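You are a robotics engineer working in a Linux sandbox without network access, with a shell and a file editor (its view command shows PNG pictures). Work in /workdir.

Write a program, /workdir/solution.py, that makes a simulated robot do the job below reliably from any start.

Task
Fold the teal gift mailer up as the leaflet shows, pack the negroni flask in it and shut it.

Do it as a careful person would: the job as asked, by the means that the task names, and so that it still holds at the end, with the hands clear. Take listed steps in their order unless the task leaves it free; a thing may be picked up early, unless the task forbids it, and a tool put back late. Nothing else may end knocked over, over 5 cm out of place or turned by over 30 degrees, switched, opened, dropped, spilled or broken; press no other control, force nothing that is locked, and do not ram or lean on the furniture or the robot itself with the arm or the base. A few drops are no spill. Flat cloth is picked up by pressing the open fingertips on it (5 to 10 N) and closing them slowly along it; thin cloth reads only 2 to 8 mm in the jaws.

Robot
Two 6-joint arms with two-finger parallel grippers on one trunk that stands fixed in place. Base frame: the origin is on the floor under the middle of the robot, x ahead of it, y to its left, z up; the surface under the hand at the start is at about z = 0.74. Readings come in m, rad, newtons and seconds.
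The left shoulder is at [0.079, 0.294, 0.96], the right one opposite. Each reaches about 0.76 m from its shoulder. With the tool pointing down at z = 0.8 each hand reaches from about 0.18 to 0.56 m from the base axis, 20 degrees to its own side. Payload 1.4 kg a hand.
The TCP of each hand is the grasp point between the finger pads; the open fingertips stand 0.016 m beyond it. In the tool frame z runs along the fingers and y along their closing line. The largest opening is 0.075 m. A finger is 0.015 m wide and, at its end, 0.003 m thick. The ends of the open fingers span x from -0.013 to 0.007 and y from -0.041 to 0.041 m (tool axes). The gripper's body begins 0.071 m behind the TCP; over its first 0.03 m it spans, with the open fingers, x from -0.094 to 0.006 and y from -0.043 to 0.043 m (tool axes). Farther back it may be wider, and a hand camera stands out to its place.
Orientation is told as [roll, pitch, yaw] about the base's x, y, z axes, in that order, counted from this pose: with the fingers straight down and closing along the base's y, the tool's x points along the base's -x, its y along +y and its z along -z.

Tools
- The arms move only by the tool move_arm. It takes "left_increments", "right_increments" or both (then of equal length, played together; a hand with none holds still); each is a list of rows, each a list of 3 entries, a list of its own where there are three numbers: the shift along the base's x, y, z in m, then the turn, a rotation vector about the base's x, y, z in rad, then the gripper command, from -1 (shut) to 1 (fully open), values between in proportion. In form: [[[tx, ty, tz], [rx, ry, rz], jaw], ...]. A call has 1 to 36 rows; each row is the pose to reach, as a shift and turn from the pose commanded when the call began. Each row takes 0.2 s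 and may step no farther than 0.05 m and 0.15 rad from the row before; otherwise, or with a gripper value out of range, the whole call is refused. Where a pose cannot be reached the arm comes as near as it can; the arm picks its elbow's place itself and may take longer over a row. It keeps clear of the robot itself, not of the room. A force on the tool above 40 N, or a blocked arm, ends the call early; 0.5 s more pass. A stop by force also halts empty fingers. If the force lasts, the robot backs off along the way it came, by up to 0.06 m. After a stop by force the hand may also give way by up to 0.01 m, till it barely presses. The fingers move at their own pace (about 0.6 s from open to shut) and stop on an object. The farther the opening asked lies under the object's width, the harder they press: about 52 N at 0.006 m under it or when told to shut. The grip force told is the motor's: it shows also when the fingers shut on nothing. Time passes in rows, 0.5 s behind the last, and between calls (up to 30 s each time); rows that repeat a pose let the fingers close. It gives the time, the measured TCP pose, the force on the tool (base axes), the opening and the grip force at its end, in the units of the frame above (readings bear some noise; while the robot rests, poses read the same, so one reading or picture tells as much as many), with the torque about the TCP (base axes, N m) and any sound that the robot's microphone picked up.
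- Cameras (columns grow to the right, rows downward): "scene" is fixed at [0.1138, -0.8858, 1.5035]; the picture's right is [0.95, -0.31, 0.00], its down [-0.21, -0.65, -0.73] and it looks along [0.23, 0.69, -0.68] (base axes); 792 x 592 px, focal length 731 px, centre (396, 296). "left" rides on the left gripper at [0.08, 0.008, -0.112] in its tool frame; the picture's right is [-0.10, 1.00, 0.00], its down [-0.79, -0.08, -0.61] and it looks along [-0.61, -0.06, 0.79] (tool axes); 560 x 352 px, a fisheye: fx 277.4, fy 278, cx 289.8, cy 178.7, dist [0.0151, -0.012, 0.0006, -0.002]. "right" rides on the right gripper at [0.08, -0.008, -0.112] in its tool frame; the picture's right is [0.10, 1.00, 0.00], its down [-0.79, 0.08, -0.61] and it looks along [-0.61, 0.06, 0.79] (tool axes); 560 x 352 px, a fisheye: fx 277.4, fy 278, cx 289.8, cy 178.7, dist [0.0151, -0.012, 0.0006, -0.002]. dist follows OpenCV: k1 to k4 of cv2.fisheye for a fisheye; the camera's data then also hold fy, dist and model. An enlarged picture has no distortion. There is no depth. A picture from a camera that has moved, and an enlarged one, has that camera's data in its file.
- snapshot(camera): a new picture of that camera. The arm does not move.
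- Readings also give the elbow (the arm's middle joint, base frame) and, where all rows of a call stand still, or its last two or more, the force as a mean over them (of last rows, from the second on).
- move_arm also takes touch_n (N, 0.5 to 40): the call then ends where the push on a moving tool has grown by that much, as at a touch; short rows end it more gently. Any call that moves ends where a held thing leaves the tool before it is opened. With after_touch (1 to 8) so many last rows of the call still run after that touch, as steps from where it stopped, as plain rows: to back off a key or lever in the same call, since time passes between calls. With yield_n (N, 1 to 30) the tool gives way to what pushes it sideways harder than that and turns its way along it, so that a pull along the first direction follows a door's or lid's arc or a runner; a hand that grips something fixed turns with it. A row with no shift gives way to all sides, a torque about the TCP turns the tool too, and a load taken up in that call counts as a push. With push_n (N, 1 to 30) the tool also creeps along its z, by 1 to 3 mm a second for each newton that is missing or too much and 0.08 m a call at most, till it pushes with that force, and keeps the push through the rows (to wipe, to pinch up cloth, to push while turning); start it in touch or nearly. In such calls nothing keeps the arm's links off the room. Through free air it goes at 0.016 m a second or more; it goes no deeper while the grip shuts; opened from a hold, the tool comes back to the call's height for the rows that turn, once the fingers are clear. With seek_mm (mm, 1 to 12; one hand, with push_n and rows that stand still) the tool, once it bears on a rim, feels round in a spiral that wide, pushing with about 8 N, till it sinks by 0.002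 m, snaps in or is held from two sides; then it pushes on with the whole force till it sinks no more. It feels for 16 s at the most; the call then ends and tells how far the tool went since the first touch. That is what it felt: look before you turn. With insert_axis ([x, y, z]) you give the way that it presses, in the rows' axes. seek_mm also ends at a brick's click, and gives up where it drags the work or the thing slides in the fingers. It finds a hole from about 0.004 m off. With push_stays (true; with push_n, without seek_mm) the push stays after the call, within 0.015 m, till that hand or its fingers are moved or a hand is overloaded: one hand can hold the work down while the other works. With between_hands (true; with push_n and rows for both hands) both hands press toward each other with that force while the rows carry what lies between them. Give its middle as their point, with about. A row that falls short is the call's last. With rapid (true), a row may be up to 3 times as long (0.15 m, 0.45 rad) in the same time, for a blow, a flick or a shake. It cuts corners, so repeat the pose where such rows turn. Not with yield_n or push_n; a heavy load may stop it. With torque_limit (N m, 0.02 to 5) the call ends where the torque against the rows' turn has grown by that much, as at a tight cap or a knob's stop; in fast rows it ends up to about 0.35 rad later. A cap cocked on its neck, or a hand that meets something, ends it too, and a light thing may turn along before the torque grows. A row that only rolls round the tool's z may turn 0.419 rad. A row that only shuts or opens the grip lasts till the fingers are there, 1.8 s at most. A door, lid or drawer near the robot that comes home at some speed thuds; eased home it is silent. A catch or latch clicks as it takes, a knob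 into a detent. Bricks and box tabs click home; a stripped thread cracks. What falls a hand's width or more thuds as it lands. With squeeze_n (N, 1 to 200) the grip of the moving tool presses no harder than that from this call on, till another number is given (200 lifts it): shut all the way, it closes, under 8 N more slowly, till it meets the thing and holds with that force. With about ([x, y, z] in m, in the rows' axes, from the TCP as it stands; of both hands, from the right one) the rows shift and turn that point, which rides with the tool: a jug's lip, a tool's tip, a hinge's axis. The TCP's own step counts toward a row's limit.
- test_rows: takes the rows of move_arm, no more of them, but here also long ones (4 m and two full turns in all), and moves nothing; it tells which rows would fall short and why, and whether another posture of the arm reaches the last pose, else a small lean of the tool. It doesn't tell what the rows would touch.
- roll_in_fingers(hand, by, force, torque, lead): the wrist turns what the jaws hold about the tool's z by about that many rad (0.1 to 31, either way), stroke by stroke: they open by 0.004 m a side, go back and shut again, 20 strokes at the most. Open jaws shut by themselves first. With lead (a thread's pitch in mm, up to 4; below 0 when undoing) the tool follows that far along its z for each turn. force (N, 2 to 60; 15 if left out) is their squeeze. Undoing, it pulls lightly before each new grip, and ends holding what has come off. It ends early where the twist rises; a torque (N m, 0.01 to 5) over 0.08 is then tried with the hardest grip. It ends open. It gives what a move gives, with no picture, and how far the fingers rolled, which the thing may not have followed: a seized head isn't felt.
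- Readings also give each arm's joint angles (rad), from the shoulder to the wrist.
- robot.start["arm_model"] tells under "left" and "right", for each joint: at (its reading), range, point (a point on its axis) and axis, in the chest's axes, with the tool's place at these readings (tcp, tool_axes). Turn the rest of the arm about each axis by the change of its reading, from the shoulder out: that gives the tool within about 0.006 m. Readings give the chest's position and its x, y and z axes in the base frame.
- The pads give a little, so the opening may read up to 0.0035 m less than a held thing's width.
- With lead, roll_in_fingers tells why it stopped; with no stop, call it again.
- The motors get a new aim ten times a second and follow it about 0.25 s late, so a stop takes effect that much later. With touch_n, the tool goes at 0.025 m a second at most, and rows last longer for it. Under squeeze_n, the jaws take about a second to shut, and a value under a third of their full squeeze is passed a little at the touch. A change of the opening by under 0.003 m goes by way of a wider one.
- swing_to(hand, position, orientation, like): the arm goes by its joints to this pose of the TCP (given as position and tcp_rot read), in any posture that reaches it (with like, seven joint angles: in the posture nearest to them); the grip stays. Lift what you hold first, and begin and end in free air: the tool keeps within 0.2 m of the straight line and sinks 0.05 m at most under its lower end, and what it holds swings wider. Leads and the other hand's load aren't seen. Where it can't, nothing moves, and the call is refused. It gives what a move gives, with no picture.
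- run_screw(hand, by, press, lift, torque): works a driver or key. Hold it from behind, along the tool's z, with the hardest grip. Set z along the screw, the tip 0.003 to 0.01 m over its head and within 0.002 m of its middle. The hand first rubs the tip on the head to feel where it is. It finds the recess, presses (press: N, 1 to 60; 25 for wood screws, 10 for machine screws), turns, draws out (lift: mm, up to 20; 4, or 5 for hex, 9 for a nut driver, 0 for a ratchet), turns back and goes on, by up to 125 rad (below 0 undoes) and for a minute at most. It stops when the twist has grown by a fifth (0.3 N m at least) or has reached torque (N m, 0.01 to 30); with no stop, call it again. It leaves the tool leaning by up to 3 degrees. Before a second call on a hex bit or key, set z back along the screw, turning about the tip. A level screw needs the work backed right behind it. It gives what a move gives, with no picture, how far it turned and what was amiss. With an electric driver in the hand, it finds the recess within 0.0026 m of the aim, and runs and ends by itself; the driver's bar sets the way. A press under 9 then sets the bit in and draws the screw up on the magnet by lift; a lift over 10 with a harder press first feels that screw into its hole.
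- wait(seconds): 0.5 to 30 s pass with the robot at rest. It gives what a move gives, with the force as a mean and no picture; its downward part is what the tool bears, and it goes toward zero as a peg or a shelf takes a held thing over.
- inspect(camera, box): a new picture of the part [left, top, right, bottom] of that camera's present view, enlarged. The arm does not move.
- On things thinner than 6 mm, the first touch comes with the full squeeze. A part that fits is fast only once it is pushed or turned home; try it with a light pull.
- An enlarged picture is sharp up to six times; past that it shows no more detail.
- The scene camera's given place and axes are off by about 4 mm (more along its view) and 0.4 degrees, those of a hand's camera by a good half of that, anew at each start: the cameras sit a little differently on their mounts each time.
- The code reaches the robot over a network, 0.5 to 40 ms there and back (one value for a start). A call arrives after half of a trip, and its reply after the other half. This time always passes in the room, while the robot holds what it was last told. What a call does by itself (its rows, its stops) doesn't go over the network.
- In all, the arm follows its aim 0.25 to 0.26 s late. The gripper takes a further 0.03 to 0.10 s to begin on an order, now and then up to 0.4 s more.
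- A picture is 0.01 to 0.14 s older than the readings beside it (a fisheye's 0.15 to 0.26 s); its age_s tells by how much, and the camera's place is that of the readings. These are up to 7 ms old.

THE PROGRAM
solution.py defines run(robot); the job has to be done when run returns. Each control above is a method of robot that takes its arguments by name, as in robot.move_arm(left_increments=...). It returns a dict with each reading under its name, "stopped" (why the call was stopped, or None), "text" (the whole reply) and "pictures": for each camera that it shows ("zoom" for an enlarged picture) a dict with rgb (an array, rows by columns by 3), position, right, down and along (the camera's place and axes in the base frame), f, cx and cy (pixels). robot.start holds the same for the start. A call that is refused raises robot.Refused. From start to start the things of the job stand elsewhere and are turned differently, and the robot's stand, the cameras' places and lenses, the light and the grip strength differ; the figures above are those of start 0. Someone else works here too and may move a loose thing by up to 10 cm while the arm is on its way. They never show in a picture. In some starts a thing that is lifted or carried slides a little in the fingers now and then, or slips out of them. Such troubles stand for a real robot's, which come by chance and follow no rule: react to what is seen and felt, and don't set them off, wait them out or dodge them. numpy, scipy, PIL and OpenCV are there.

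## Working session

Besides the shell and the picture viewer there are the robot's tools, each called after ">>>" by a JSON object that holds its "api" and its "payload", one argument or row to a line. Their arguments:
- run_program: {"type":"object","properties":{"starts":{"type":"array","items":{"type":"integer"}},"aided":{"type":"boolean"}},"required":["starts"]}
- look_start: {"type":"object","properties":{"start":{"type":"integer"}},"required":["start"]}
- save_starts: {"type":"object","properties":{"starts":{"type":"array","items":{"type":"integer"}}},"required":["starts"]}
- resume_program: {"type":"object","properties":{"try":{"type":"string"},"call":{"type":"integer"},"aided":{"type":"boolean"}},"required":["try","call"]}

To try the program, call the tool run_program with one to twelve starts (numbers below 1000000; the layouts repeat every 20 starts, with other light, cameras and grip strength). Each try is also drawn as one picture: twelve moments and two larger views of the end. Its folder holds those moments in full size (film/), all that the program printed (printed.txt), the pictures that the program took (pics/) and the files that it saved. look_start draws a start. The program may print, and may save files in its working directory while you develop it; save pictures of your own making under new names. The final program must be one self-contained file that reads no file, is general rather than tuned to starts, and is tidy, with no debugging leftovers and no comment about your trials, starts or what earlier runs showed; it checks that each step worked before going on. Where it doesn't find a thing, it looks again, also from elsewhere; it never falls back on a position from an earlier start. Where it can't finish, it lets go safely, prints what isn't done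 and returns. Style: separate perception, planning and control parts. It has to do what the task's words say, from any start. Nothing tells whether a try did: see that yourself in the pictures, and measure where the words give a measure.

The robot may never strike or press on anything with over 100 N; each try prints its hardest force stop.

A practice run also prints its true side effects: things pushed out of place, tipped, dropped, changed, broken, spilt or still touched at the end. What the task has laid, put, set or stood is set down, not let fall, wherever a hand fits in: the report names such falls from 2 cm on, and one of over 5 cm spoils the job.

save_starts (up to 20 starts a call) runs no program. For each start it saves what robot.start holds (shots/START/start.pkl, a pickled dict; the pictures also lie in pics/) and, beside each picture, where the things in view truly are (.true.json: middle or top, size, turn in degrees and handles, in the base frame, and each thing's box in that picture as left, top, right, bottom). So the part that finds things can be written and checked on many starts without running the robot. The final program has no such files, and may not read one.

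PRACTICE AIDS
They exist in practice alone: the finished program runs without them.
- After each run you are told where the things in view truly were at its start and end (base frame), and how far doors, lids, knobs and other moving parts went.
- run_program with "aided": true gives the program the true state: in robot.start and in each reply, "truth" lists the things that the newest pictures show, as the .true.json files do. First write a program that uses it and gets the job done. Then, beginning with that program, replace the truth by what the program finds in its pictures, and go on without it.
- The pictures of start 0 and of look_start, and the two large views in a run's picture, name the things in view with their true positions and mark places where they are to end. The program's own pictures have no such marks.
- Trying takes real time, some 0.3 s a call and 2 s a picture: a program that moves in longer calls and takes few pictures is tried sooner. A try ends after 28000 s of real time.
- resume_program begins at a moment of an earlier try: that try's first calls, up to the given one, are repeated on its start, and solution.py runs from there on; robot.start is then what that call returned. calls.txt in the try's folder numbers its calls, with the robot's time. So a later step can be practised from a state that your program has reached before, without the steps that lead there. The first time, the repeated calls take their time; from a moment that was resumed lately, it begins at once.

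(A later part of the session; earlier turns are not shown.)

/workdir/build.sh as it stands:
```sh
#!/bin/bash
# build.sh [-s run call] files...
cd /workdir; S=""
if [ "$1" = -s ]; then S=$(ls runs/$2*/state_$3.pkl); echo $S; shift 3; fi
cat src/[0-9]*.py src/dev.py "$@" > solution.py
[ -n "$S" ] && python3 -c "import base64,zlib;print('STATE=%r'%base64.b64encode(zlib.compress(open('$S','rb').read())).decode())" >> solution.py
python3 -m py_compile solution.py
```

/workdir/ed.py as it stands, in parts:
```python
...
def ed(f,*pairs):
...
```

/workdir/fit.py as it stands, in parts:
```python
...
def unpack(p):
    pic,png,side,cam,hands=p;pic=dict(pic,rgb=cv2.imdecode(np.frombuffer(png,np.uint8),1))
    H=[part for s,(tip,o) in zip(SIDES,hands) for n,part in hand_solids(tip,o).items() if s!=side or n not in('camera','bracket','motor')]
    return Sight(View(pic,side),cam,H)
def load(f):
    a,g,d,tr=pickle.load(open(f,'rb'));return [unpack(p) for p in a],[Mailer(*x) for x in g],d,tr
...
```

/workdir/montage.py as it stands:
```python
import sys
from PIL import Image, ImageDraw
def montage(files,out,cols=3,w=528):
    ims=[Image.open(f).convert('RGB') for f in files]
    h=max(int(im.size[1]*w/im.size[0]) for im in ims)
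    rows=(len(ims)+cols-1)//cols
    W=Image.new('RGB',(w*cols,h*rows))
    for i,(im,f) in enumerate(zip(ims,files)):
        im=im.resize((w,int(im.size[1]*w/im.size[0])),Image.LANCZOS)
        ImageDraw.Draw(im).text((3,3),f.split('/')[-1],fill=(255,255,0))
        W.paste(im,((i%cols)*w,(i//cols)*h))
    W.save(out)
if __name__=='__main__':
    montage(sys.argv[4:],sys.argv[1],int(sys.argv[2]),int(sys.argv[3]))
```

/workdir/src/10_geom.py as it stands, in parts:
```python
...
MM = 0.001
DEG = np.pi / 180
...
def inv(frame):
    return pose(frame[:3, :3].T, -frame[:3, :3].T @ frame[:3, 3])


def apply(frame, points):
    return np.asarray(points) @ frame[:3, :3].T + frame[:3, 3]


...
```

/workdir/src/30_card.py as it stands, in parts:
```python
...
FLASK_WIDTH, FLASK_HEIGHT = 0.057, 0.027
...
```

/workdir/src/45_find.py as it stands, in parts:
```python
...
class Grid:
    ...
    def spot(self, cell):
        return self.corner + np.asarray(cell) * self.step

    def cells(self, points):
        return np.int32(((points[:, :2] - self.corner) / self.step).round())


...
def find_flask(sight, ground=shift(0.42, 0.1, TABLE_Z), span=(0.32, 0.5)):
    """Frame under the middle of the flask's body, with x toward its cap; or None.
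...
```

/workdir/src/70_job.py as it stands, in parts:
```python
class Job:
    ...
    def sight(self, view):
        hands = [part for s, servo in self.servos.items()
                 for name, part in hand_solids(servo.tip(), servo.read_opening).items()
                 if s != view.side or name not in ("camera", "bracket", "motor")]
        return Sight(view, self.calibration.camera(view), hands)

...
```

```bash
cd /workdir && for s in 0 10; do sed -n '/step 5/,/step 7/p' runs/075_start$s/dev.txt | grep -E 'push|crease_front|fit|raise_wall' | cut -c1-160 | grep -E 'front=|back=' ; echo; done
```

```text
## 92 fit (378,47,-0.1) front=71 Lfear=11 a=0.86 1s
95 push  l[-66,43,44] e[0,-2,2] F[-3,2,2] o0.0 | front=80 (383,45,0.0) 
96 push  l[-55,44,41] e[-5,-1,-2] F[-3,0,1] o0.0 | front=94 (383,45,0.0) 
97 push  l[-41,47,36] e[-5,2,-3] F[-7,2,4] o0.0 | front=104 (389,48,-3.0) 
99 push  l[-24,48,17] e[-7,3,-5] F[-8,4,5] o0.0 | front=102 (405,55,-13.0) 
102 crease_front  l[-70,109,98] e[5,-1,3] F[0,-0,-3] o0.0 | front=73 (407,55,-14.0) 
## 106 fit (402,55,-13.7) front=70 Lfear=9.8 Rfear=-3.9 a=0.80 1s
## 112 fit (377,49,-0.5) front=72 Lfear=11 Rbear=4.2 Rinner=3.3 a=0.69 1s
115 push  l[-64,43,43] e[2,-2,1] F[-1,-2,-2] o0.0 | front=80 (382,47,0.0) 
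116 push  l[-55,44,40] e[-5,-1,-3] F[-5,0,1] o0.0 | front=94 (382,47,0.0) 
117 push  l[-42,47,34] e[-6,2,-6] F[-7,2,4] o0.0 | front=105 (387,50,-3.0) 
118 push  l[-28,46,28] e[-4,1,-2] F[-7,3,3] o0.0 | front=129 Lfear=0.8 (388,50,-3.0) 
119 push  l[-16,45,26] e[0,0,0] F[1,-0,1] o0.0 | front=136 Lfear=-6.7 Rfear=-6.0 (396,50,-6.0) 
## 124 fit (398,53,-8.5) front=75 a=0.91 1s
## 130 fit (374,50,-0.2) front=74 a=0.90 1s
133 push  l[-65,42,42] e[1,-3,0] F[-3,2,1] o0.0 | front=79 (379,49,0.0) 
134 push  l[-55,46,40] e[-4,1,-4] F[-2,2,1] o0.0 | front=88 (381,50,-2.0) 
135 push  l[-39,46,39] e[-3,1,-0] F[-4,2,2] o0.0 | front=103 (386,52,-4.0) 
136 push  l[-23,45,32] e[2,0,1] F[-5,2,4] o0.0 | front=116 (393,55,-9.0) 
137 push  l[-13,44,25] e[4,-1,3] F[-6,2,8] o0.0 | front=136 Lfear=-1.5 (394,55,-9.0) 
140 crease_front  l[-73,110,96] e[2,0,1] F[0,-0,-2] o0.0 | Lfear=1.8 front=79 Rfear=-1.0 (394,55,-9.0) 
## 144 fit (391,55,-9.1) front=77 Lwing=-3.1 a=0.86 1s
## 150 fit (373,50,-0.9) front=75 a=0.88 1s
153 push  l[-65,42,43] e[2,-3,2] F[-2,-0,-3] o0.0 | front=81 (378,48,-1.0) 
154 push  l[-56,45,40] e[-5,-0,-3] F[-2,0,1] o0.0 | front=93 (378,48,-1.0) 
155 push  l[-41,44,36] e[-5,-1,-3] F[-4,1,2] o0.0 | front=114 (379,49,-1.0) 
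156 push  l[-25,45,29] e[-1,0,-2] F[-7,2,6] o0.0 | front=135 Lfear=-0.8 (381,50,-3.0) 
157 push  l[-13,44,26] e[4,-1,4] F[-10,4,11] o0.0 | front=142 Lfear=-14 Rfear=-13 (388,49,-5.0) 
160 crease_front  l[-71,110,96] e[4,0,1] F[0,-0,-2] o0.0 | Lfear=-3.3 front=84 Rfear=-4.5 (390,49,-6.0) 
## 164 fit (385,49,-5.5) front=82 Rfear=-5.2 a=0.89 1s
176 raise_wall  l[30,116,42] e[-8,-6,-2] F[-0,-0,6] o2.2 | Lbear=-2.9 Lwing=-14 back=137 (382,47,-8.0) tilt19
178 raise_wall  l[32,159,53] e[-1,-1,-2] F[0,0,-2] o26.0 | Lbear=12 Lwing=-0.9 back=76 (395,27,2.0) 
## 182 fit (391,27,1.6) front=82 back=76 Lfear=-3.6 Lbear=14 Rfear=-5.1 a=0.90 1s

## 84 fit (377,48,0.1) front=71 Lfear=10 a=0.88 1s
87 push  l[-67,44,42] e[-1,-1,-0] F[-2,-0,-2] o0.0 | front=77 (373,43,0.0) 
88 push  l[-55,45,39] e[-5,-0,-4] F[-4,0,1] o0.0 | front=95 (374,44,0.0) 
89 push  l[-41,47,36] e[-5,2,-4] F[-6,2,4] o0.0 | front=102 (380,47,-4.0) 
94 crease_front  l[-71,108,97] e[4,-2,2] F[-1,-1,-2] o0.0 | front=73 (399,54,-15.0) 
## 98 fit (402,58,-14.9) front=70 Lfear=9.2 Rfear=-4.4 a=0.80 1s
## 104 fit (379,50,-1.6) front=71 Lfear=9.8 a=0.89 1s
107 push  l[-66,43,43] e[-0,-2,2] F[-3,2,2] o0.0 | front=78 (376,45,-2.0) 
108 push  l[-55,45,41] e[-5,-0,-2] F[-4,2,1] o0.0 | front=94 (376,45,-2.0) 
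109 push  l[-41,48,36] e[-5,3,-3] F[-6,2,3] o0.0 | front=103 (381,48,-5.0) 
114 crease_front  l[-71,108,97] e[4,-2,2] F[-0,-1,-2] o0.0 | front=73 (400,55,-16.0) 
## 118 fit (403,59,-15.9) front=70 Lfear=9.0 Rfear=-4.5 a=0.78 1s
## 124 fit (380,49,-0.7) front=71 Lfear=9.5 a=0.89 1s
127 push  l[-68,45,42] e[-1,-0,0] F[-3,-0,0] o0.0 | front=76 (377,44,-1.0) 
128 push  l[-57,46,39] e[-7,1,-4] F[-4,0,2] o0.0 | front=91 (377,44,-1.0) 
129 push  l[-41,48,35] e[-5,3,-5] F[-5,2,3] o0.0 | front=104 (382,47,-4.0) 
130 push  l[-25,46,30] e[-1,1,-1] F[-8,3,6] o0.0 | front=108 (393,52,-11.0) 
131 push  l[-15,44,24] e[2,-1,2] F[-6,2,5] o0.0 | front=133 Lfear=0.2 (394,52,-11.0) 
134 crease_front  l[-72,109,96] e[3,-1,1] F[-0,-0,-2] o0.0 | Lfear=6.9 front=78 (394,52,-11.0) 
## 138 fit (399,56,-11.0) front=76 Lfear=3.3 Rfear=-3.1 a=0.83 1s
## 144 fit (373,49,-1.3) front=74 Lfear=6.7 a=0.89 1s
147 push  l[-65,43,43] e[1,-2,1] F[-2,-0,-1] o0.0 | front=80 (369,45,-1.0) 
148 push  l[-55,45,41] e[-5,-0,-2] F[-3,1,3] o0.0 | front=94 (369,45,-1.0) 
149 push  l[-42,47,36] e[-6,2,-4] F[-6,1,4] o0.0 | front=115 (369,45,-1.0) 
150 push  l[-30,47,28] e[-6,2,-3] F[-7,3,6] o0.0 | front=135 Lfear=-0.6 (370,45,-2.0) 
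151 push  l[-15,46,25] e[2,1,3] F[-11,6,13] o0.0 | front=143 Lfear=-18 Rfear=-17 (379,45,-5.0) 
154 crease_front  l[-69,109,97] e[6,-1,2] F[-1,-0,-3] o0.0 | Lfear=-3.2 front=86 Rfear=-9.5 (379,45,-5.0) 
## 158 fit (384,48,-4.8) front=84 Lfear=-4.0 Lwing=-3.4 Rfear=-10 a=0.77 1s
170 raise_wall  l[33,116,45] e[-8,-6,2] F[0,-1,6] o2.2 | Lbear=-2.9 Lwing=-12 back=137 (380,44,-7.0) tilt20
172 raise_wall  l[36,161,55] e[-0,-0,-0] F[0,-0,-2] o26.0 | Lbear=6.4 Lwing=1.1 back=77 (392,28,5.0) 
## 176 fit (396,32,5.3) front=83 back=77 Lfear=-3.5 Lbear=9.4 Rfear=-8.2 a=0.94 1s
```

```bash
cd /workdir && cat src/30_card.py src/45_find.py
```

```text
# =============================================================================
# Model of the mailer and the flask
#
# The mailer's frame lies under the middle of its floor: u toward the lid, v to the left.
# =============================================================================

THICK = 0.0026
FLASK_WIDTH, FLASK_HEIGHT = 0.057, 0.027
FLASK_FOOT, FLASK_CAP = -0.048, 0.077
FLASK_OUTLINE = np.array([(x, s * y, 0) for s in SIDES for x, y in ((-48, 29), (0, 29), (48, 29), (77, 10))[::s]]) * MM


class Panel:
    """A stiff piece of the blank; outline and hinge are in mm, as it lies flat."""

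    def __init__(self, parent, hinge, axis, outline):
        self.parent = parent
        self.hinge = np.r_[np.array(hinge) * MM, THICK / 2]
        self.axis = np.r_[axis, 0.0]
        if cv2.contourArea(np.float32(outline), True) < 0:
            outline = outline[::-1]
        self.outline = np.array(outline) * MM
        self.solid = Solid([(u, v, z) for u, v in self.outline for z in (0, THICK)])
        border, edge, out = [], [], []
        for a, b in zip(self.outline, np.roll(self.outline, -1, 0)):
            length = np.linalg.norm(b - a)
            border += [np.r_[point, THICK / 2] for point in np.linspace(a, b, int(length / 0.03) + 2)[:-1]]
            if length > 0.006 and max(abs(a[1]), abs(b[1])) < 0.211:
                count = int(length / 0.004)
                edge += [np.r_[a + (i + 0.5) / count * (b - a), 0] for i in range(count)]
                out += [np.r_[b[1] - a[1], a[0] - b[0], 0] / length] * count
        self.border, self.edge, self.out = np.array(border), np.array(edge), np.array(out)
        self.cut = np.ones(len(edge), bool)

    def borders_on(self, other, within):
        """Which points of the edge have the other panel just beyond them in the flat blank."""
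        return np.array([cv2.pointPolygonTest(np.float32(other.outline / MM), tuple(point[:2] / MM), False) >= 0
                         for point in self.edge + within * self.out])


def make_panels():
    def mirrored(half):
        return half + [(u, -v) for u, v in half[::-1]]

    panels = {
        "floor": Panel(None, (0, 0), (1, 0), mirrored([(-54, 93.2), (54, 93.2)])),
        "front": Panel("floor", (-54, 0), (0, 1), mirrored(
            [(-99, 0.1), (-100.4, 5.2), (-104.2, 9.1), (-109.6, 10.5), (-109.6, 90.8), (-54, 90.8)])),
        "back": Panel("floor", (54, 0), (0, -1), mirrored([(54, 90.8), (109, 90.8)])),
        "lid": Panel("back", (109, 0), (0, -1), mirrored([(109, 83.3), (215, 83.3)])),
        "flap": Panel("lid", (213.5, 0), (0, -1), mirrored(
            [(213.5, 78.1), (244, 78.1), (251.3, 76), (258.3, 71.6), (262.6, 64.6), (264.7, 57)]))}
    ear = [(57.7, 90), (57.7, 137), (61.5, 141), (92, 141), (105.6, 117), (108, 90)]
    beside = [
        ("front ear", "front", 90, [(-u, v) for u, v in ear]),
        ("back ear", "back", 90, ear),
        ("wing", "lid", 82, [(113, 82), (114.3, 90), (117.7, 98), (125, 107.2), (138, 117.5),
                             (157.5, 129), (192.5, 129), (209.3, 82)]),
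        ("outer", "floor", 93.2, [(-54.5, 93.2), (-55.8, 99), (-55.8, 149.8), (55.8, 149.8),
                                  (55.8, 99), (54.5, 93.2)]),
        ("top", "outer", 148.3, [(-51.8, 148.3), (-51.5, 155.2), (51.5, 155.2), (51.8, 148.3)]),
        ("inner", "top", 155.2, [(-51.5, 155.2), (-48.7, 209.8), (-39, 209.8), (-37, 212.8),
                                 (-20, 212.8), (-18, 209.8), (18, 209.8), (20, 212.8), (37, 212.8),
                                 (39, 209.8), (48.7, 209.8), (51.5, 155.2)])]
    for s in SIDES:
        for name, parent, hinge, outline in beside:
            panels[name, s] = Panel(parent if parent in panels else (parent, s), (0, s * hinge),
                                    (s, 0), [(u, s * v) for u, v in outline])
    for panel in list(panels.values())[1:]:
        parent = panels[panel.parent]
        panel.cut &= ~panel.borders_on(parent, 0.002)
        parent.cut &= ~parent.borders_on(panel, 0.002)
    return panels


def lineage(name):
    return [name] + lineage(PANELS[name].parent) if name else []


def flat_rim():
    """Points round the flat blank, each with the way out of it."""
    free = {panel: ~np.any([panel.borders_on(other, 0.006) for other in PANELS.values()], 0)
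            for panel in PANELS.values()}
    return (np.vstack([panel.edge[rim] for panel, rim in free.items()]) + (0, 0, THICK),
            np.vstack([panel.out[rim] for panel, rim in free.items()]))


PANELS = make_panels()
ORDER = {name: i for i, name in enumerate(PANELS)}
CREASES = list(PANELS)[1:]
LINEAGE = {name: lineage(name) for name in PANELS}
RIM, RIM_OUT = flat_rim()


def panel_frames(folds, frame=np.eye(4)):
    """Where each panel lies when the creases are folded by these angles (degrees)."""
    frames = {}
    for name, panel in PANELS.items():
        turn = rotv(panel.axis * folds.get(name, 0.0) * DEG)
        frames[name] = frames.get(panel.parent, frame) @ pose(turn, panel.hinge - turn @ panel.hinge)
    return frames


class Mailer:
    """Where the mailer lies, and how far each crease is folded."""

    def __init__(self, place, folds=()):
        self.place = np.array(place, float)
        self.folds = {**dict.fromkeys(CREASES, 0.0), **dict(folds)}
        self.frame = on_table(self.place)

    def folded(self, folds):
        return Mailer(self.place, {**self.folds, **folds})

    def panel_frames(self):
        return panel_frames(self.folds, self.frame)

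    def solids(self):
        return {name: (PANELS[name].solid, frame) for name, frame in self.panel_frames().items()}


class Sight:
    """A view together with its camera's true place and the parts that the hands hide."""

    def __init__(self, view, camera, hands=()):
        self.view, self.eye, self.to_camera = view, camera[:3, 3], inv(camera)
        hidden = np.zeros((view.height, view.width), np.uint8)
        for solid, frame in hands:
            points = apply(self.to_camera @ frame, solid.points)
            points = points[points[:, 2] > 0.02]
            if len(points) > 2:
                cv2.fillConvexPoly(hidden, cv2.convexHull(np.int32(view.project(points).clip(-2000, 2000))), 1)
        self.clear = cv2.dilate(hidden, np.ones((11, 11), np.uint8)) == 0
        smooth = cv2.GaussianBlur(view.rgb, (0, 0), 0.7)
        light = smooth.mean(2)
        bright = light > 0.25 * np.percentile(light[self.clear], 80)
        self.teal = np.float32(np.where(is_teal(smooth), 1, np.where(bright, -1, -0.3)) * self.clear)

    def from_camera(self, camera):
        """Take over a better estimate of the camera's place."""
        self.eye, self.to_camera = camera[:3, 3], inv(camera)
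        return self

    def pixels(self, points):
        return self.view.project(apply(self.to_camera, points))

    def sees(self, pixels):
        spot = np.int32(pixels.round()).clip(0, (self.view.width - 1, self.view.height - 1))
        return self.view.shows(pixels) & self.clear[spot[..., 1], spot[..., 0]]

    def from_above(self, grid, frame):
        """Pixels of the points of a grid that lies in a frame's xy plane."""
        return np.float32(self.pixels(apply(frame, grid.points))).reshape(*grid.shape, 2)


class Grid:
    def __init__(self, x_range, y_range, step):
        self.corner, self.step = np.array([x_range[0], y_range[0]]), step
        x, y = np.meshgrid(np.arange(*x_range, step), np.arange(*y_range, step))
        self.shape, self.points = x.shape, np.c_[x.ravel(), y.ravel(), np.zeros(x.size)]

    def spot(self, cell):
        return self.corner + np.asarray(cell) * self.step

    def cells(self, points):
        return np.int32(((points[:, :2] - self.corner) / self.step).round())


def find_blank(sights):
    """Rough place of the flat blank anywhere before the robot, or None."""
    grid = Grid((-0.05, 0.95), (-0.6, 0.65), 0.006)
    teal = sum(cv2.remap(np.maximum(sight.teal, -0.5), sight.from_above(grid, shift(0, 0, TABLE_Z)), None,
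                         cv2.INTER_LINEAR) for sight in sights)
    best, place, half = 0.025 / grid.step ** 2, None, int(0.28 / grid.step)
    for yaw in np.arange(-180, 180, 4) * DEG:
        shape = np.zeros((2 * half + 1,) * 2, np.float32)
        for panel in PANELS.values():
            outline = panel.outline @ rotv((0, 0, yaw))[:2, :2].T / grid.step + half
            cv2.fillPoly(shape, [np.int32(outline.round())], 1)
        _, score, _, cell = cv2.minMaxLoc(cv2.filter2D(teal, -1, shape, borderType=cv2.BORDER_CONSTANT))
        if score > best:
            best, place = score, np.r_[grid.spot(cell), yaw]
    return place


def find_flask(sight, ground=shift(0.42, 0.1, TABLE_Z), span=(0.32, 0.5)):
    """Frame under the middle of the flask's body, with x toward its cap; or None.

    The flask is sought lying on the xy plane of the frame `ground`, within the span.
    """
    grid = Grid((-span[0], span[0]), (-span[1], span[1]), 0.0015)
    pixels = sight.from_above(grid, ground @ shift(0, 0, FLASK_HEIGHT / 2))
    r, g, b = np.moveaxis(sight.view.colours(pixels) * sight.view.shows(pixels, 0)[..., None], 2, 0)
    red = (r > 1.8 * g + 8) & (g < 2.2 * b + 10)
    gold = grid.spot(np.argwhere((g > 1.7 * b + 6) & (r < 1.8 * g) & (r > 0.8 * g))[:, ::-1])
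    count, labels = cv2.connectedComponents(cv2.dilate(np.uint8(red), np.ones((25, 25), np.uint8)))
    best, found = 0.0008 / grid.step ** 2, None
    for label in range(1, count):
        cells = np.float32(np.argwhere(red & (labels == label))[:, ::-1])
        middle, size, angle = cv2.minAreaRect(cells)
        width, length = np.sort(size) * grid.step
        if len(cells) > best and 0.04 < width < 0.085 and 0.075 < length < 0.125:
            yaw = (angle + 90 * (size[1] > size[0])) * DEG
            along, across = ((gold - grid.spot(middle)) @ rotv((0, 0, yaw))[:2, :2]).T
            cap = (np.abs(np.abs(along) - 0.068) < 0.018) & (np.abs(across) < 0.025)
            vote = np.sign(along[cap]).sum()
            if abs(vote) > 25:
                best = len(cells)
                found = ground @ pose(rotv((0, 0, yaw + np.pi * (vote < 0))), np.r_[grid.spot(middle), 0])
    return found


class Table:
    """The table's edges: the long straight lines that are seen round blank and flask."""

    def __init__(self, sights, mailer, flask):
        grid = Grid((0.17, 0.75), (-0.3, 0.68), 0.003)
        things = np.array([mailer.place[:2], flask[:2, 3]])
        covered = np.zeros(grid.shape, np.uint8)
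        for outline in [apply(mailer.frame, panel.border) for panel in PANELS.values()] + [apply(flask, FLASK_OUTLINE)]:
            cv2.fillPoly(covered, [grid.cells(outline)], 1)
        uncovered = cv2.dilate(covered, np.ones((13, 13))) == 0
        points, slope = [], []
        for sight in sights:
            pixels = sight.from_above(grid, shift(0, 0, TABLE_Z))
            seen = (cv2.erode(np.uint8(sight.sees(pixels)), np.ones((5, 5))) > 0) & uncovered
            light = cv2.GaussianBlur(np.log(sight.view.rgb.mean(2) + 20), (0, 0), 1)
            light = cv2.GaussianBlur(cv2.remap(light, pixels, None, cv2.INTER_LINEAR), (0, 0), 1.2)
            fine = np.dstack(np.gradient(light)[::-1])
            rough = cv2.GaussianBlur(fine.clip(-0.02, 0.02), (0, 0), 5)
            points.append(grid.points[seen.ravel(), :2] - things[0])
            slope.append(np.where(fine * (fine - rough) > 0, fine - rough, 0)[seen])
        points, slope, lines = np.vstack(points), np.vstack(slope), []
        for angle in np.arange(20, 250, 0.5) * DEG:
            out = np.array([np.cos(angle), np.sin(angle)])
            across, along = slope @ out, np.abs(slope @ (out[1], -out[0]))
            lane = np.int32(points @ out / grid.step).clip(0)
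            seen = np.bincount(lane)
            steps = np.abs(np.bincount(lane, np.sign(across) * (np.abs(across) > 0.0025 + 1.5 * along)))
            reaches = np.arange(len(seen)) * grid.step + things[0] @ out
            clear = (steps > 0.5 * seen) & (steps > 0.12 / grid.step) & (reaches > (things @ out).max() + 0.03)
            if clear.any():
                lines.append((steps[clear].max(), np.r_[out, reaches[clear].min()]))
        lines = [line for _, line in sorted(lines, key=lambda found: -found[0])]
        self.edges = lines[:1] + [line for line in lines if abs(line[:2] @ lines[0][:2]) < 0.12][:1]

    def within(self, points):
        """How far the outermost of these points lies within the edges."""
        return min([(edge[2] - points[:, :2] @ edge[:2]).min() for edge in self.edges], default=1.0)


class MailerFit:
    """Finds the place and the folds of the partly folded mailer in the hands' views."""

    def __init__(self, sights):
        self.sights = sights

    def coverage(self, mailer):
        """Teal pixels within the mailer's outline, less the others there."""
        frames = mailer.panel_frames()
        points = np.vstack([apply(frames[name], panel.border) for name, panel in PANELS.items()])
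        ends = np.cumsum([len(panel.border) for panel in PANELS.values()])[:-1]
        total = 0.0
        for sight in self.sights:
            mask = np.zeros(sight.teal.shape, np.uint8)
            for outline in np.split(np.int32(sight.pixels(points).clip(-2000, 2000) * 8), ends):
                cv2.fillPoly(mask, [outline], 1, shift=3)
            total += cv2.mean(sight.teal, mask)[0] * cv2.countNonZero(mask)
        return total

    def slide(self, mailer, steps):
        """Move the mailer over the table to where it covers the teal best."""
        best = self.coverage(mailer)
        for step in steps:
            for _ in range(8):
                before = best
                for move in np.vstack([np.eye(3), -np.eye(3)]) * step * (1, 1, 7):
                    trial = Mailer(mailer.place + move, mailer.folds)
                    score = self.coverage(trial)
                    if score > best:
                        best, mailer = score, trial
                if best == before:
                    break
        return best, mailer

    def edges(self, sight, mailer, names, unseen=()):
        """The points of these panels' edges at which the teal should be seen to end.

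        Gives for each its panel, its place on it, its pixel and the way out of the teal.
        """
        frames, parts = mailer.panel_frames(), []
        for name in names:
            panel, frame = PANELS[name], frames[name]
            eye = apply(inv(frame), sight.eye)
            local = panel.edge + (0, 0, THICK * (eye[2] > THICK / 2))
            ray = eye - local
            cut_shows = panel.cut & ((ray * panel.out).sum(1) > 0.3 * np.linalg.norm(ray, axis=1))
            faces = np.abs(ray[:, 2]) > 0.08 * np.linalg.norm(ray, axis=1)
            out = np.where(cut_shows[:, None], (0, 0, np.sign(THICK / 2 - eye[2])), panel.out)
            turn = frame[:3, :3].T
            parts.append((np.full(len(local), ORDER[name]), local, apply(frame, local), out @ turn,
                          panel.out[:, [1, 0, 2]] * (-1, 1, 0) @ turn, cut_shows, faces))
        owner, local, points, out, along, cut_shows, faces = (np.concatenate(part) for part in zip(*parts))
        turn = sight.to_camera[:3, :3].T
        pixels, normals = sight.view.edge_normals(apply(sight.to_camera, points), along @ turn, out @ turn)
        aside = cross(along, points - sight.eye)
        aside *= (np.sign((aside * out).sum(1)) / (np.linalg.norm(aside, axis=1) + 1e-9))[:, None]
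        beyond = sight.eye + 4 * (points + 0.0035 * aside - sight.eye)
        usable, backed = sight.sees(pixels), np.zeros(len(points), bool)
        for name, panel in PANELS.items():
            if name in unseen:
                continue
            back = inv(frames[name])
            eye, other = apply(back, sight.eye), owner != ORDER[name]
            usable &= ~(other & panel.solid.hides(eye, apply(back, points), -0.0003))
            backed |= other & panel.solid.hides(eye, apply(back, beyond))
        usable &= np.where(backed, cut_shows, faces)
        return owner[usable], local[usable], pixels[usable], normals[usable]

    @staticmethod
    def teal_ends(sight, pixels, normals, reach):
        """How far along each normal the teal ends, and whether it does so within reach."""
        if not len(pixels):
            return np.zeros(0), np.zeros(0, bool)
        steps = np.arange(-reach - 4, reach + 4.1, 0.5)
        strip = sum(sight.view.colours((pixels + k * normals[:, ::-1] * (1, -1))[:, None]
                                       + normals[:, None] * steps[:, None]) for k in (-1.5, 0, 1.5)) / 3
        strip = cv2.GaussianBlur(strip, (5, 1), 1.0)
        teal = tealness(strip)
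        share = teal / (strip.mean(2) + 8)
        inside = np.roll(share, 4, 1)
        ends = (inside > 0.25) & (np.roll(share, -3, 1) < 0.6 * inside)
        drop = np.roll(teal, 2, 1) - np.roll(teal, -2, 1)
        _, offset, height = peaks((drop * cv2.dilate(np.uint8(ends), np.ones((1, 3))))[:, 8:-8], steps[8:-8])
        return offset, height > 4

    def scan(self, mailer, crease):
        """The mailer with this crease at the angle that suits the pictures best."""
        names = [name for name in PANELS if crease in LINEAGE[name]]
        others = [self.edges(sight, mailer, set(PANELS) - set(names), names)[2] for sight in self.sights]

        def merit(trial):
            total = self.coverage(trial) / 60
            for sight, taken in zip(self.sights, others):
                pixels, normals = self.edges(sight, trial, names)[2:]
                offset, found = self.teal_ends(sight, pixels, normals, 3)
                own = np.linalg.norm(pixels[:, None] - taken, axis=2).min(1, initial=9) > 3
                total += np.where(found, own * (1.1 - np.abs(offset) / 4), -0.5).sum()
            return total

        return max((mailer.folded({crease: angle}) for angle in np.arange(-25.0, 115, 5)), key=merit)

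    def refine(self, mailer, reaches=(8, 5, 3, 3)):
        """Fit place and folds to the edges; also gives the share of the edges that agree."""
        start = np.r_[mailer.place, [mailer.folds[name] * DEG for name in CREASES]]
        state, prior = start, np.r_[0.02, 0.02, 0.2, [1.5 * DEG] * len(CREASES)] ** -2
        for reach in reaches:
            frames = np.array(list(mailer.panel_frames().values()))
            rows, misses, count = [], [], 1
            for sight in self.sights:
                owner, local, pixels, normals = self.edges(sight, mailer, PANELS)
                offset, found = self.teal_ends(sight, pixels, normals, reach)
                points = np.einsum("nij,nj->ni", frames[owner, :3, :3], local) + frames[owner, :3, 3]
                rate = np.array([((sight.pixels(points + 1e-5 * way) - pixels) * normals).sum(1)
                                 for way in np.eye(3)]).T / 1e-5
                columns = [rate[:, 0], rate[:, 1], cross(points - frames[0, :3, 3], rate)[:, 2]]
                for name in CREASES:
                    frame, panel = frames[ORDER[name]], PANELS[name]
                    carried = np.array([name in LINEAGE[other] for other in PANELS])[owner]
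                    columns.append(cross(points - apply(frame, panel.hinge), rate)
                                   @ (frame[:3, :3] @ panel.axis) * carried)
                rows.append(np.array(columns).T[found])
                misses.append(offset[found])
                count += len(found)
            jac, miss, step = np.vstack(rows), np.concatenate(misses), np.zeros(len(state))
            for scale in (reach, reach / 2, reach / 3, reach / 3):
                weight = 0.5 / (1 + ((miss - jac @ step) / scale) ** 2)
                step = np.linalg.solve(jac.T @ (jac * weight[:, None]) + np.diag(prior),
                                       jac.T @ (weight * miss) - prior * (state - start))
            state = state + step
            mailer = Mailer(state[:3], dict(zip(CREASES, state[3:] / DEG)))
        return mailer, (np.abs(miss - jac @ step) < 1.5).sum() / count

    def find(self, guesses, doubtful):
        """The best of the guesses, fitted; the doubtful creases may stand at any angle."""
        mailer = max((self.slide(guess, (0.016, 0.008, 0.004, 0.002)) for guess in guesses),
                     key=lambda result: result[0])[1]
        mailer, agreement = self.refine(mailer)
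        for _ in range(2 * bool(doubtful)):
            for crease in doubtful:
                mailer = self.scan(mailer, crease)
            mailer, agreement = self.refine(mailer)
        return mailer, agreement
```

```bash
cd /workdir && ls runs/076_start19/pics | head -30; ls runs/076_start19 | head -30; sed -n '/step 1/,$p' runs/076_start7/dev.txt | grep -v feel_down | cut -c1-160 | tail -n +25; cat src/dev.py
```

```text
000_left.json
000_left.png
000_right.json
000_right.png
000_scene.json
000_scene.png
002_left.json
002_left.png
003_right.json
003_right.png
006_left.json
006_left.png
007_right.json
007_right.png
009_scene.json
009_scene.png
010_left.json
010_left.png
012_left.json
012_left.png
015_scene.json
015_scene.png
016_left.json
016_left.png
018_scene.json
018_scene.png
019_left.json
019_left.png
021_left.json
021_left.png
calls.txt
dev.txt
film
film.png
flask_009_-1.pkl
flask_009_0.pkl
flask_009_1.pkl
flask_011_1.pkl
flask_014_0.pkl
flask_014_1.pkl
flask_017_1.pkl
flask_019_1.pkl
flask_022_0.pkl
flask_022_1.pkl
flask_025_1.pkl
flask_027_1.pkl
flask_030_0.pkl
flask_030_1.pkl
flask_033_1.pkl
flask_035_1.pkl
flask_038_0.pkl
flask_038_1.pkl
flask_041_1.pkl
flask_043_1.pkl
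flask_046_0.pkl
flask_046_1.pkl
flask_049_1.pkl
flask_051_1.pkl
flask_054_0.pkl
flask_054_1.pkl
  !! 28 move_arm ["left hand out of reach, approached as far as the arm can: row 2 (row 2: the arm would meet the robot's body; short by 0.004 m and 0.0 rad)"]
## FAIL 28 park_flask>take_flask>swing an arm was stopped on its way
28 take_flask>swing  l[180,284,108] e[0,0,0] F[-1,0,2] o74.8 |  (293,15,47.0) 
29 retreat  l[181,284,158] e[1,-0,-1] F[0,-0,-2] o74.8 |  (293,15,47.0) 
30 retreat  r[-161,151,292] e[0,-0,-0] F[1,0,-3] o75.0 |  (293,15,47.0) 
31 take_flask>swing  l[178,285,104] e[-3,1,-2] F[1,0,2] o74.8 |  (293,15,47.0) 
## flask 1 (218,367,43.9)
  !! 33 move_arm ["left hand out of reach, approached as far as the arm can: row 1 (row 1: the arm would meet the robot's body; short by 0.025 m and 0.017 rad)"
## FAIL 33 park_flask>take_flask an arm was stopped on its way
33 take_flask  l[181,284,102] e[0,0,0] F[-0,0,1] o74.8 |  (293,15,47.0) 
  !! 34 move_arm ["left hand out of reach, approached as far as the arm can: row 1 (row 1: the arm would meet the robot's body; short by 0.003 m and 0.017 rad)"
## FAIL 34 park_flask>retreat an arm was stopped on its way
34 retreat  l[181,284,102] e[0,0,0] F[-1,-0,2] o74.8 |  (293,15,47.0) 
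35 retreat  l[186,282,132] e[5,-2,0] F[-0,1,-2] o74.8 |  (293,15,47.0) 
36 retreat  r[-178,145,340] e[0,-0,1] F[-2,0,-2] o75.0 |  (293,15,47.0) 
37 take_flask>seek_flask>swing  l[279,84,217] e[4,-3,2] F[-4,-0,-2] o74.8 r[-131,166,201] e[-1,-0,1] F[-0,-1,2] o75.0 |  (293,15,47.0) 
## flask 1 None
## flask 0 (235,359,44.1)
40 take_flask>swing  l[189,266,107] e[2,1,1] F[2,0,-0] o74.8 |  (293,15,47.0) 
## flask 1 (217,367,43.4)
42 take_flask  l[214,285,43] e[-3,5,2] F[0,0,1] o74.8 |  (293,15,47.0) 
43 take_flask  l[216,281,18] e[-1,0,2] F[0,1,2] o74.8 |  (293,15,47.0) 
44 take_flask  l[217,283,6] e[0,2,-0] F[-1,-1,5] o56.6 |  (293,15,47.0) 
45 park_flask  l[332,266,20] e[5,-2,-0] F[-2,-0,-1] o56.6 |  (293,15,47.0) 
51 set_flask_down  l[331,270,48] e[4,0,0] F[1,-0,-1] o75.0 |  (293,15,47.0) 
52 park_flask  l[309,295,106] e[5,-0,-2] F[3,0,-1] o75.0 |  (293,15,47.0) 
## flask 1 (300,442,0.0)
## FAIL 53 park_flask the flask stays in the way
#### STOPPED 1 move the flask aside the flask stays in the way
import faulthandler,sys,traceback
np.set_printoptions(precision=1,suppress=True,linewidth=220)
SHORT={'front wall':'front','back wall':'back','lid':'lid','tuck flap':'flap'}
for _s in SIDES:
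    for a,b in(('front ear','front ear'),('back ear','back ear'),('lid wing','wing'),('outer wall','outer'),('wall top','top'),('inner wall','inner')): SHORT[NAME[_s]+' '+a]=(b,_s)
def nm(k): return k if isinstance(k,str) else ('L' if k[1]>0 else 'R')+k[0].replace('front ','f').replace('back ','b')
def ff(d): return ' '.join(f'{nm(k)}={v:.1f}' if abs(v)<10 else f'{nm(k)}={v:.0f}' for k,v in d.items())
class Dev:
    def __init__(s,robot,limit=1500):
        s.r=robot;s.start=robot.start;s.Refused=robot.Refused;s.t0=time.time();s.limit=limit;s.n=0;s.folds={};s.things={};s.log=[];s.f=open('dev.txt','w');s.t=0;s.fresh={}
        s.note(robot.start);s.arm()
    def arm(s): faulthandler.dump_traceback_later(400,exit=True,file=s.f)
    def p(s,*a): print(*a,file=s.f,flush=True)
    def note(s,o):
        s.fresh={}
        for t in o.get('truth') or []:
            s.things[t['name']]=t
            if t['name'][17:] in SHORT: s.fresh[SHORT[t['name'][17:]]]=t['now']
        s.folds.update(s.fresh);s.t=o.get('time',s.t)
    def place(s):
        m=s.things['teal gift mailer'];return np.r_[m['centre'][:2],(m['yaw']+90)*DEG]
    def __getattr__(s,name):
        def call(**k):
            if time.time()-s.t0>s.limit: raise SystemExit('dev time limit')
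            s.arm();o=getattr(s.r,name)(**k);s.n+=1;s.note(o)
            t=[x for x in o['text'].split('\n') if x and not x.startswith(('left_','right_','chest','time','stops so','taken')) and 'allow a turn' not in x and 'its own' not in x]
            if t: s.p('  !!',s.n,name,t)
            return o
        return call
class _P(pickle.Pickler):
    def persistent_id(s,o): return o.__name__ if isinstance(o,type) and globals().get(o.__name__) is o else ('DEV' if isinstance(o,Dev) else None)
def save_state(D,obj):
    _P(open(f'state_{D.n}.pkl','wb')).dump((obj,D.n,D.folds,D.things));D.p('== checkpoint',D.n)
def load_state(D,path):
    class U(pickle.Unpickler):
        def persistent_load(s,n): return D if n=='DEV' else globals()[n]
    import io,base64,zlib
    obj,D.n,D.folds,D.things=U(io.BytesIO(zlib.decompress(base64.b64decode(path))) if len(path)>300 else open(path,'rb')).load();return obj
STATE=None
```

```bash
cd /workdir && python3 montage.py pics/m.png 2 560 runs/076_start19/pics/012_left.png runs/076_start19/pics/019_left.png runs/076_start19/pics/021_left.png runs/076_start19/pics/018_scene.png
```

```text
(no output)
```

View /workdir/pics/m.png

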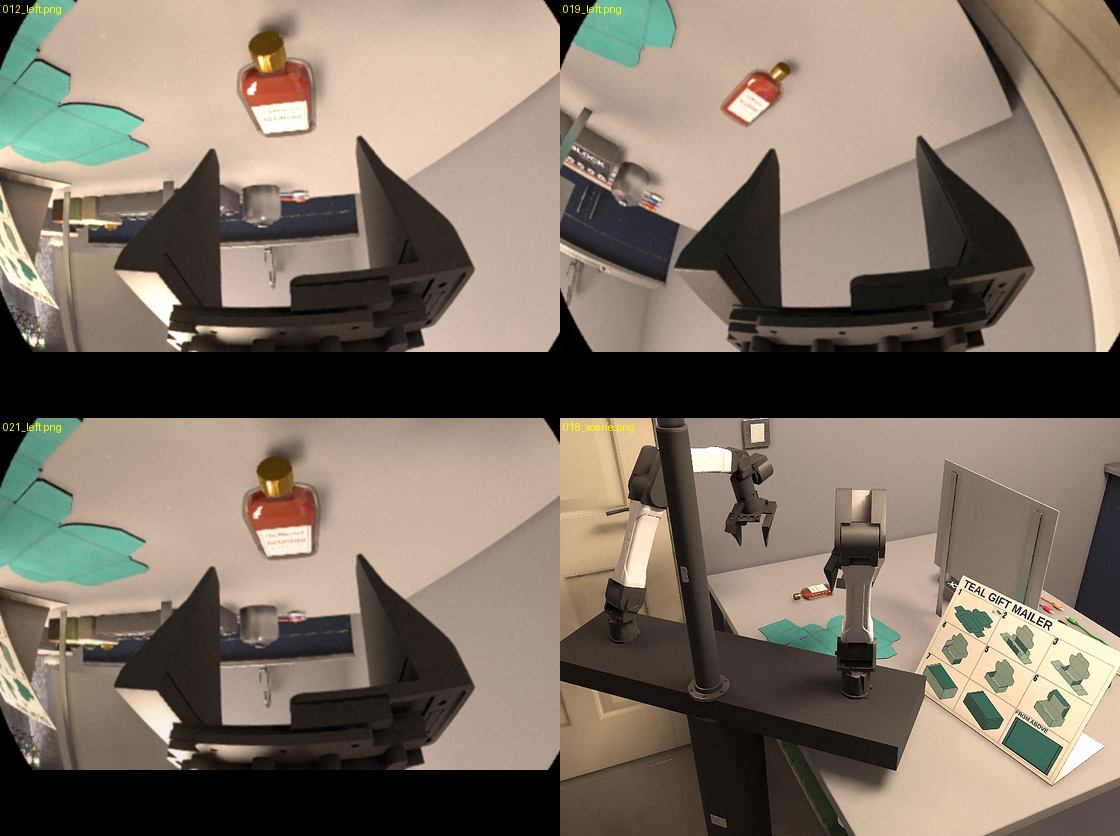

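```bash
cd /workdir && cat fit.py | head -30; cat ed.py; cat dry.py
```

```text
import solution as S, sys, glob
from solution import *
def unpack(p):
    pic,png,side,cam,hands=p;pic=dict(pic,rgb=cv2.imdecode(np.frombuffer(png,np.uint8),1))
    H=[part for s,(tip,o) in zip(SIDES,hands) for n,part in hand_solids(tip,o).items() if s!=side or n not in('camera','bracket','motor')]
    return Sight(View(pic,side),cam,H)
def load(f):
    a,g,d,tr=pickle.load(open(f,'rb'));return [unpack(p) for p in a],[Mailer(*x) for x in g],d,tr
def draw(F,m,z=2):
    out=[]
    for s in F.sights:
        im=cv2.resize(np.uint8(s.view.rgb)[...,::-1],None,fx=z,fy=z,interpolation=cv2.INTER_CUBIC)
        _,_,px,n=F.edges(s,m,PANELS);off,fo=F.teal_ends(s,px,n,3)
        for p,o,f in zip(px,off,fo): cv2.circle(im,tuple(np.int32((p+.5)*z)),1,(0,255,255) if f and abs(o)<1.5 else (0,0,255),-1)
        out.append(im)
    return out
if __name__=='__main__':
    ims=[]
    for pat in sys.argv[1:]:
        for f in sorted(glob.glob('runs/'+pat+'.pkl')):
            s,g,d,tr=load(f);F=MailerFit(s);t=time.time();m,a=F.find(g,d);t=time.time()-t
            bad={k:v for k,v in tr[1].items() if abs(v-m.folds[k])>6} if tr else {k:0 for k in d}
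            if bad or a<.7: print(f[5:-4],'a=%.2f %.1fs'%(a,t),' '.join('%s %.0f/%.0f'%(nm(k),m.folds[k],v) for k,v in bad.items()))
            if len(ims)<4: ims+=draw(F,m)
    ims=[i[:560,110:1010] for i in ims];ims+=[ims[0]*0]*(len(ims)%2)
    cv2.imwrite('pics/m.png',np.vstack([np.hstack(ims[i:i+2]) for i in range(0,len(ims),2)]))
import sys
def ed(f,*pairs):
    f=[x for x in __import__('glob').glob('src/%s*.py'%f)][0];s=open(f).read()
    for a,b in zip(pairs[::2],pairs[1::2]):
        if isinstance(a,tuple):
            i=s.index(a[0]);j=s.index(a[1],i+1);s=s[:i]+b+s[j:]
        else:
            assert s.count(a)==1,(s.count(a),a);s=s.replace(a,b)
    open(f,'w').write(s)
import solution as S, os, sys, json, glob
from solution import *
import tool as TL
k=int(sys.argv[1]);first,last=(int(sys.argv[2]),int(sys.argv[3])) if len(sys.argv)>2 else (0,99)
st=pickle.load(open(f'shots/{k}/start.pkl','rb'));T={}
for f in glob.glob(f'shots/{k}/pics/*.true.json'):
    j=json.load(open(f));T.update({t['name']:t for t in (j if isinstance(j,list) else j['things'])})
m=T['teal gift mailer'];m=np.r_[m['centre'][:2],(m['yaw']+90)*DEG];f=T['negroni flask'];F=[on_table((*f['centre'][:2],(f['yaw']+90)*DEG))@shift(-.014,0,0)]
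LEAF={'leaf':TL.leaflet(k)} if last<4 else TL.LEAF
LOW=[];YM={}
def play(self,rows,**kw):
    count=max(len(a) for a in rows.values());worst={};stack=[f for f in traceback.extract_stack() if 'solution' in f.filename];names=[f.name for f in stack]
    free=set(names)&{'swing','travel','lift'};cs=J.mailer.folded(W if 'survey' in names and 'carry' not in names and 'raise_side' not in names else {}).solids();R.n+=1;R.t+=count*.2+.5
    for i in range(count):
        for s,a in rows.items():
            a=a[min(i,len(a)-1)];v=self.servos[s]
            if np.abs(a.joints-v.joints).max()>.4: worst['jump',s]=-np.abs(a.joints-v.joints).max()
            v.joints=v.wanted=v.sent=a.joints;v.opening=v.read_opening=a.opening;v.force=a.force
            r=min(v.model.room(a.joints),161*DEG-a.joints[2])
            if r<0.05: worst['room',s,int(a.joints[2]>158*DEG)]=min(worst.get(('room',s,int(a.joints[2]>158*DEG)),1),r/10)
        H={s:TL.arm_solids(v.model,v.joints,v.opening) for s,v in self.servos.items()}
        c=clearances(H[1],H[-1],0.018)
        if 2<step<11:
            for so,at in H[1].values(): p=apply(at,so.points);LOW.append(p[p[:,2]<TABLE_Z+.042]);YM[step]=max(YM.get(step,0),round(p[:,1].max(),3))
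        for s in rows:
            c.update(clearances(H[s],TL.PLATE,0.01))
            if s<0: c.update(clearances(H[s],LEAF,0.012))
            if free: c.update({((s,k[0]),k[1]):d for k,d in clearances(H[s],cs,0.004).items() if k[1]!='floor'})
            for k,(so,at) in H[s].items():
                z=apply(at,so.corners)[:,2].min()-TABLE_Z
                if z<(-0.008 if k[-1]==0 else 0.005): c[k,'table']=z
        for k,d in c.items(): worst[k]=min(worst.get(k,1),d)
    if worst: print(' ',R.n,[f.line[:60] for f in stack if f.name not in('play','path','swing','go','follow','push','travel','lift')][-1],str([(k,round(float(d)*1000)) for k,d in sorted(worst.items(),key=lambda x:x[1])[:2]]).replace("'",''))
class R:
    start=st;Refused=KeyError;n=0;t=0
    def __getattr__(s,n): return lambda **k:dict(st,text='')
J=Job(R());_s=[J.sight(J.motion.view(d,st)) for d in(0,1,-1)];TB=Table(_s[1:],Mailer(m),F[0])
Motion.play=play;Job.look=lambda s,*a:[None];Job.sight=lambda s,v:type('x',(),dict(view=type('v',(),dict(side=0))));Job.sight_blank=Job.check_pinch=lambda *a:None;Job.holds_flask=Job.flask_inside=lambda *a:True
Job.look=lambda s,*a:[s.sight(0)];Calibration.solve=lambda s:20;Servo.learn=lambda s:0
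S.find_blank=lambda s:m if step<1 else J.mailer.place
S.find_flask=lambda s,*a:a[0] if a else F[0]
def sfd(s,o,f=Job.set_flask_down): t=s.servos[1].tip();F[0]=on_table((*t[:2,3],np.arctan2(t[1,0],t[0,0])+np.pi*(GR[0][0,0]<0)));return f(s,o)
def tf(s,p,f=Job.take_flask): r=f(s,p);GR[0]=r[0];print('  take pitch %.0f roll %.0f'%(np.arcsin(r[0][2,0])/DEG,np.arcsin(r[0][2,1])/DEG));return r
def cx(s,f=Job.coax_flask): f(s);F[0]=s.flask;print('  coax')
GR=[0];Job.set_flask_down,Job.take_flask,Job.coax_flask=sfd,tf,cx;S.Table=lambda *a:TB
MailerFit.find=lambda s,g,d:(g[0] if len(g)<2 or d==['front'] else g[1],1);W={};fold0=Job.fold
def fold(s,action,wanted,*a):
    global W
    W=wanted;fold0(s,action,wanted,*a);W={}
def retreat(s): raise SystemExit(traceback.format_exc()[-700:])
Job.fold=fold;Job.retreat=retreat;lock=Job.lock_side
def lk(s,side): lock(s,side);s.motion.clicks=1
Job.lock_side=lk
def fd(s,sides,*a,**k): s.path({d:[Aim(shift(0,0,-.008 if len(sides)<2 else -.012)@s.servos[d].aim().tip,s.servos[d].opening)] for d in sides})
Motion.feel_down=fd
J=Job(R())
for step,(name,fn,a) in enumerate(J.steps()):
    if step>last: break
    if last>3: print(step,name,R.n,round(R.t))
    fn(*a)
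print('dry done',k,R.n,round(R.t),J.site/MM,F[0][:2,3]/MM,round(np.arctan2(F[0][1,0],F[0][0,0])/DEG),[(round(np.arctan2(e[1],e[0])/DEG),round(e[2]/MM)) for e in TB.edges])

if len(sys.argv)>4: pickle.dump(np.vstack(LOW),open('low.pkl','wb'));print(YM)
```

```bash
cd /workdir && cat > t5.py <<'E'
from fit import *
import fit
rect0=cv2.minAreaRect
def rect(c):
    r=rect0(c)
    if max(r[1])>30: L.append(np.round(np.sort(r[1])*1.5))
    return r
cv2.minAreaRect=rect
for f in sorted(glob.glob('runs/07[56]*/flask_0[0-2]*_1.pkl'))+glob.glob('runs/075_start0/flask_[1-9]*.pkl'):
    p,a=pickle.load(open(f,'rb'));s=unpack(p);L=[];x=find_flask(s,*a)
    print(f[5:],None if x is None else np.r_[x[:2,3]/MM,np.arctan2(x[1,0],x[0,0])/DEG],*L[:3])
E
./build.sh; python3 t5.py > /tmp/a; python3 - <<'E'
from ed import ed
ed('45',"""        middle, size, angle = cv2.minAreaRect(cells)
""","""        smear = np.float32((grid.spot(cells.mean(0)) - eye[:2]) / eye[2] * 0.3 * FLASK_HEIGHT / grid.step)
        hull = cv2.convexHull(cells)
        area, footprint = cv2.intersectConvexConvex(hull + smear, hull - smear)
        if len(cells) <= best or area <= 0:
            continue
        middle, size, angle = cv2.minAreaRect(footprint)
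""","if len(cells) > best and 0.04 < width < 0.085 and 0.075 < length < 0.125","if 0.036 < width < 0.085 and 0.068 < length < 0.13",
"""    best, found = 0.0008""","""    eye = apply(inv(ground), sight.eye) - (0, 0, FLASK_HEIGHT / 2)
    best, found = 0.0008""")
E
./build.sh; python3 t5.py >/tmp/b; paste /tmp/a <(cut -d' ' -f2- /tmp/b)
```

```text
075_start0/flask_009_1.pkl [ 460.4  343.3 -172.6] [49. 98.]	[ 460.4  343.3 -172.6] [48. 91.]
075_start0/flask_016_1.pkl [399.2 440.  180. ] [48. 98.]	[399.2 440.  180. ] [47. 90.]
075_start10/flask_006_1.pkl None	None
075_start10/flask_009_1.pkl [354.3 206.1 -41.2] [49. 93.]	[354.3 206.  -41.2] [47. 85.]
075_start10/flask_016_1.pkl [397.8 441.5   0. ] [48. 92.]	[397.8 441.5   0. ] [48. 83.]
075_start2/flask_009_1.pkl [424.8 223.4 -23.8] [50. 97.]	[424.8 223.4 -23.8] [49. 89.]
075_start2/flask_016_1.pkl [400.  435.5  -0. ] [48. 96.]	[400.  435.5   0. ] [47. 87.]
075_start3/flask_006_1.pkl None	None
075_start3/flask_009_1.pkl [428.1 246.4  53.1] [49. 92.]	[428.1 246.4  53.1] [49. 83.]
075_start3/flask_016_1.pkl [394.  438.5  -0. ] [48. 93.]	[394.  438.5   0. ] [47. 85.]
076_start0/flask_009_1.pkl None [48. 98.]	None [46. 89.]
076_start0/flask_011_1.pkl [ 460.1  340.7 -173.2] [49. 97.]	[ 459.9  341.2 -172.2] [46. 91.]
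076_start0/flask_024_1.pkl [298.  439.2 180. ] [46. 96.]	[298.  439.2 180. ] [45. 89.]
076_start10/flask_009_1.pkl None	None
076_start10/flask_011_1.pkl [353.5 203.4 -41.2] [49. 92.]	[353.5 203.4 -41.2] [47. 84.]
076_start10/flask_025_1.pkl [541.5 380.   29.2] [49. 92.]	[541.5 380.   29.2] [49. 83.]
076_start19/flask_009_1.pkl [624.4  17.4 133.8] [ 55. 110.]	None [35. 67.]
076_start19/flask_011_1.pkl None [50. 55.]	None [27. 47.]
076_start19/flask_014_1.pkl None [46. 46.]	None
076_start19/flask_017_1.pkl [622.4  18.9 135. ] [ 48. 104.]	[621.9  17.7 131.6] [42. 90.]
076_start19/flask_019_1.pkl None [50. 55.]	None [26. 47.]
076_start19/flask_022_1.pkl None [47. 47.]	None
076_start19/flask_025_1.pkl [622.3  18.6 132.3] [ 49. 104.]	[622.3  18.6 132.3] [43. 90.]
076_start19/flask_027_1.pkl None [50. 55.]	None
076_start2/flask_009_1.pkl [425.1 222.2 -19.7] [47. 86.]	[425.1 222.2 -19.7] [47. 76.]
076_start2/flask_011_1.pkl [423.7 222.5 -23.8] [50. 97.]	[423.7 222.5 -23.8] [50. 89.]
076_start2/flask_024_1.pkl [301.  435.5  -0. ] [48. 96.]	[301.  435.5   0. ] [47. 87.]
076_start3/flask_009_1.pkl [423.7 246.4  53.4] [50. 92.]	[423.7 246.4  53.4] [42. 89.]
076_start3/flask_011_1.pkl [427.3 243.4  52.9] [48. 92.]	[427.3 243.4  52.9] [48. 84.]
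076_start3/flask_023_1.pkl None [22. 50.] [28. 48.]	None
076_start3/flask_026_1.pkl None	None
076_start3/flask_028_1.pkl None [24. 49.] [27. 48.]	None
076_start7/flask_009_1.pkl None	None
076_start7/flask_011_1.pkl [284.6 306.6  42.3] [50. 98.]	[284.6 306.6  42.3] [49. 90.]
076_start7/flask_013_1.pkl [284.8 306.7  42.3] [50. 97.]	[284.8 306.7  42.3] [50. 89.]
076_start7/flask_021_1.pkl None	None
076_start7/flask_023_1.pkl [216.7 367.5  43.8] [50. 97.]	[216.7 367.5  43.8] [49. 89.]
075_start0/flask_356_1.pkl [359.1 286.4 106.1] [50. 98.]	[359.1 286.4 106.1] [48. 89.]
075_start0/flask_361_1.pkl [379.3  53.6  90.5] [48. 96.]	[379.3  53.6  90.5] [47. 88.]
075_start0/flask_365_1.pkl [382.2  51.5  89.7] [45. 92.]	None [30. 81.]
075_start0/flask_351_1.pkl [397.  440.7 180. ] [46. 96.]	[397.  440.7 180. ] [46. 89.]
```

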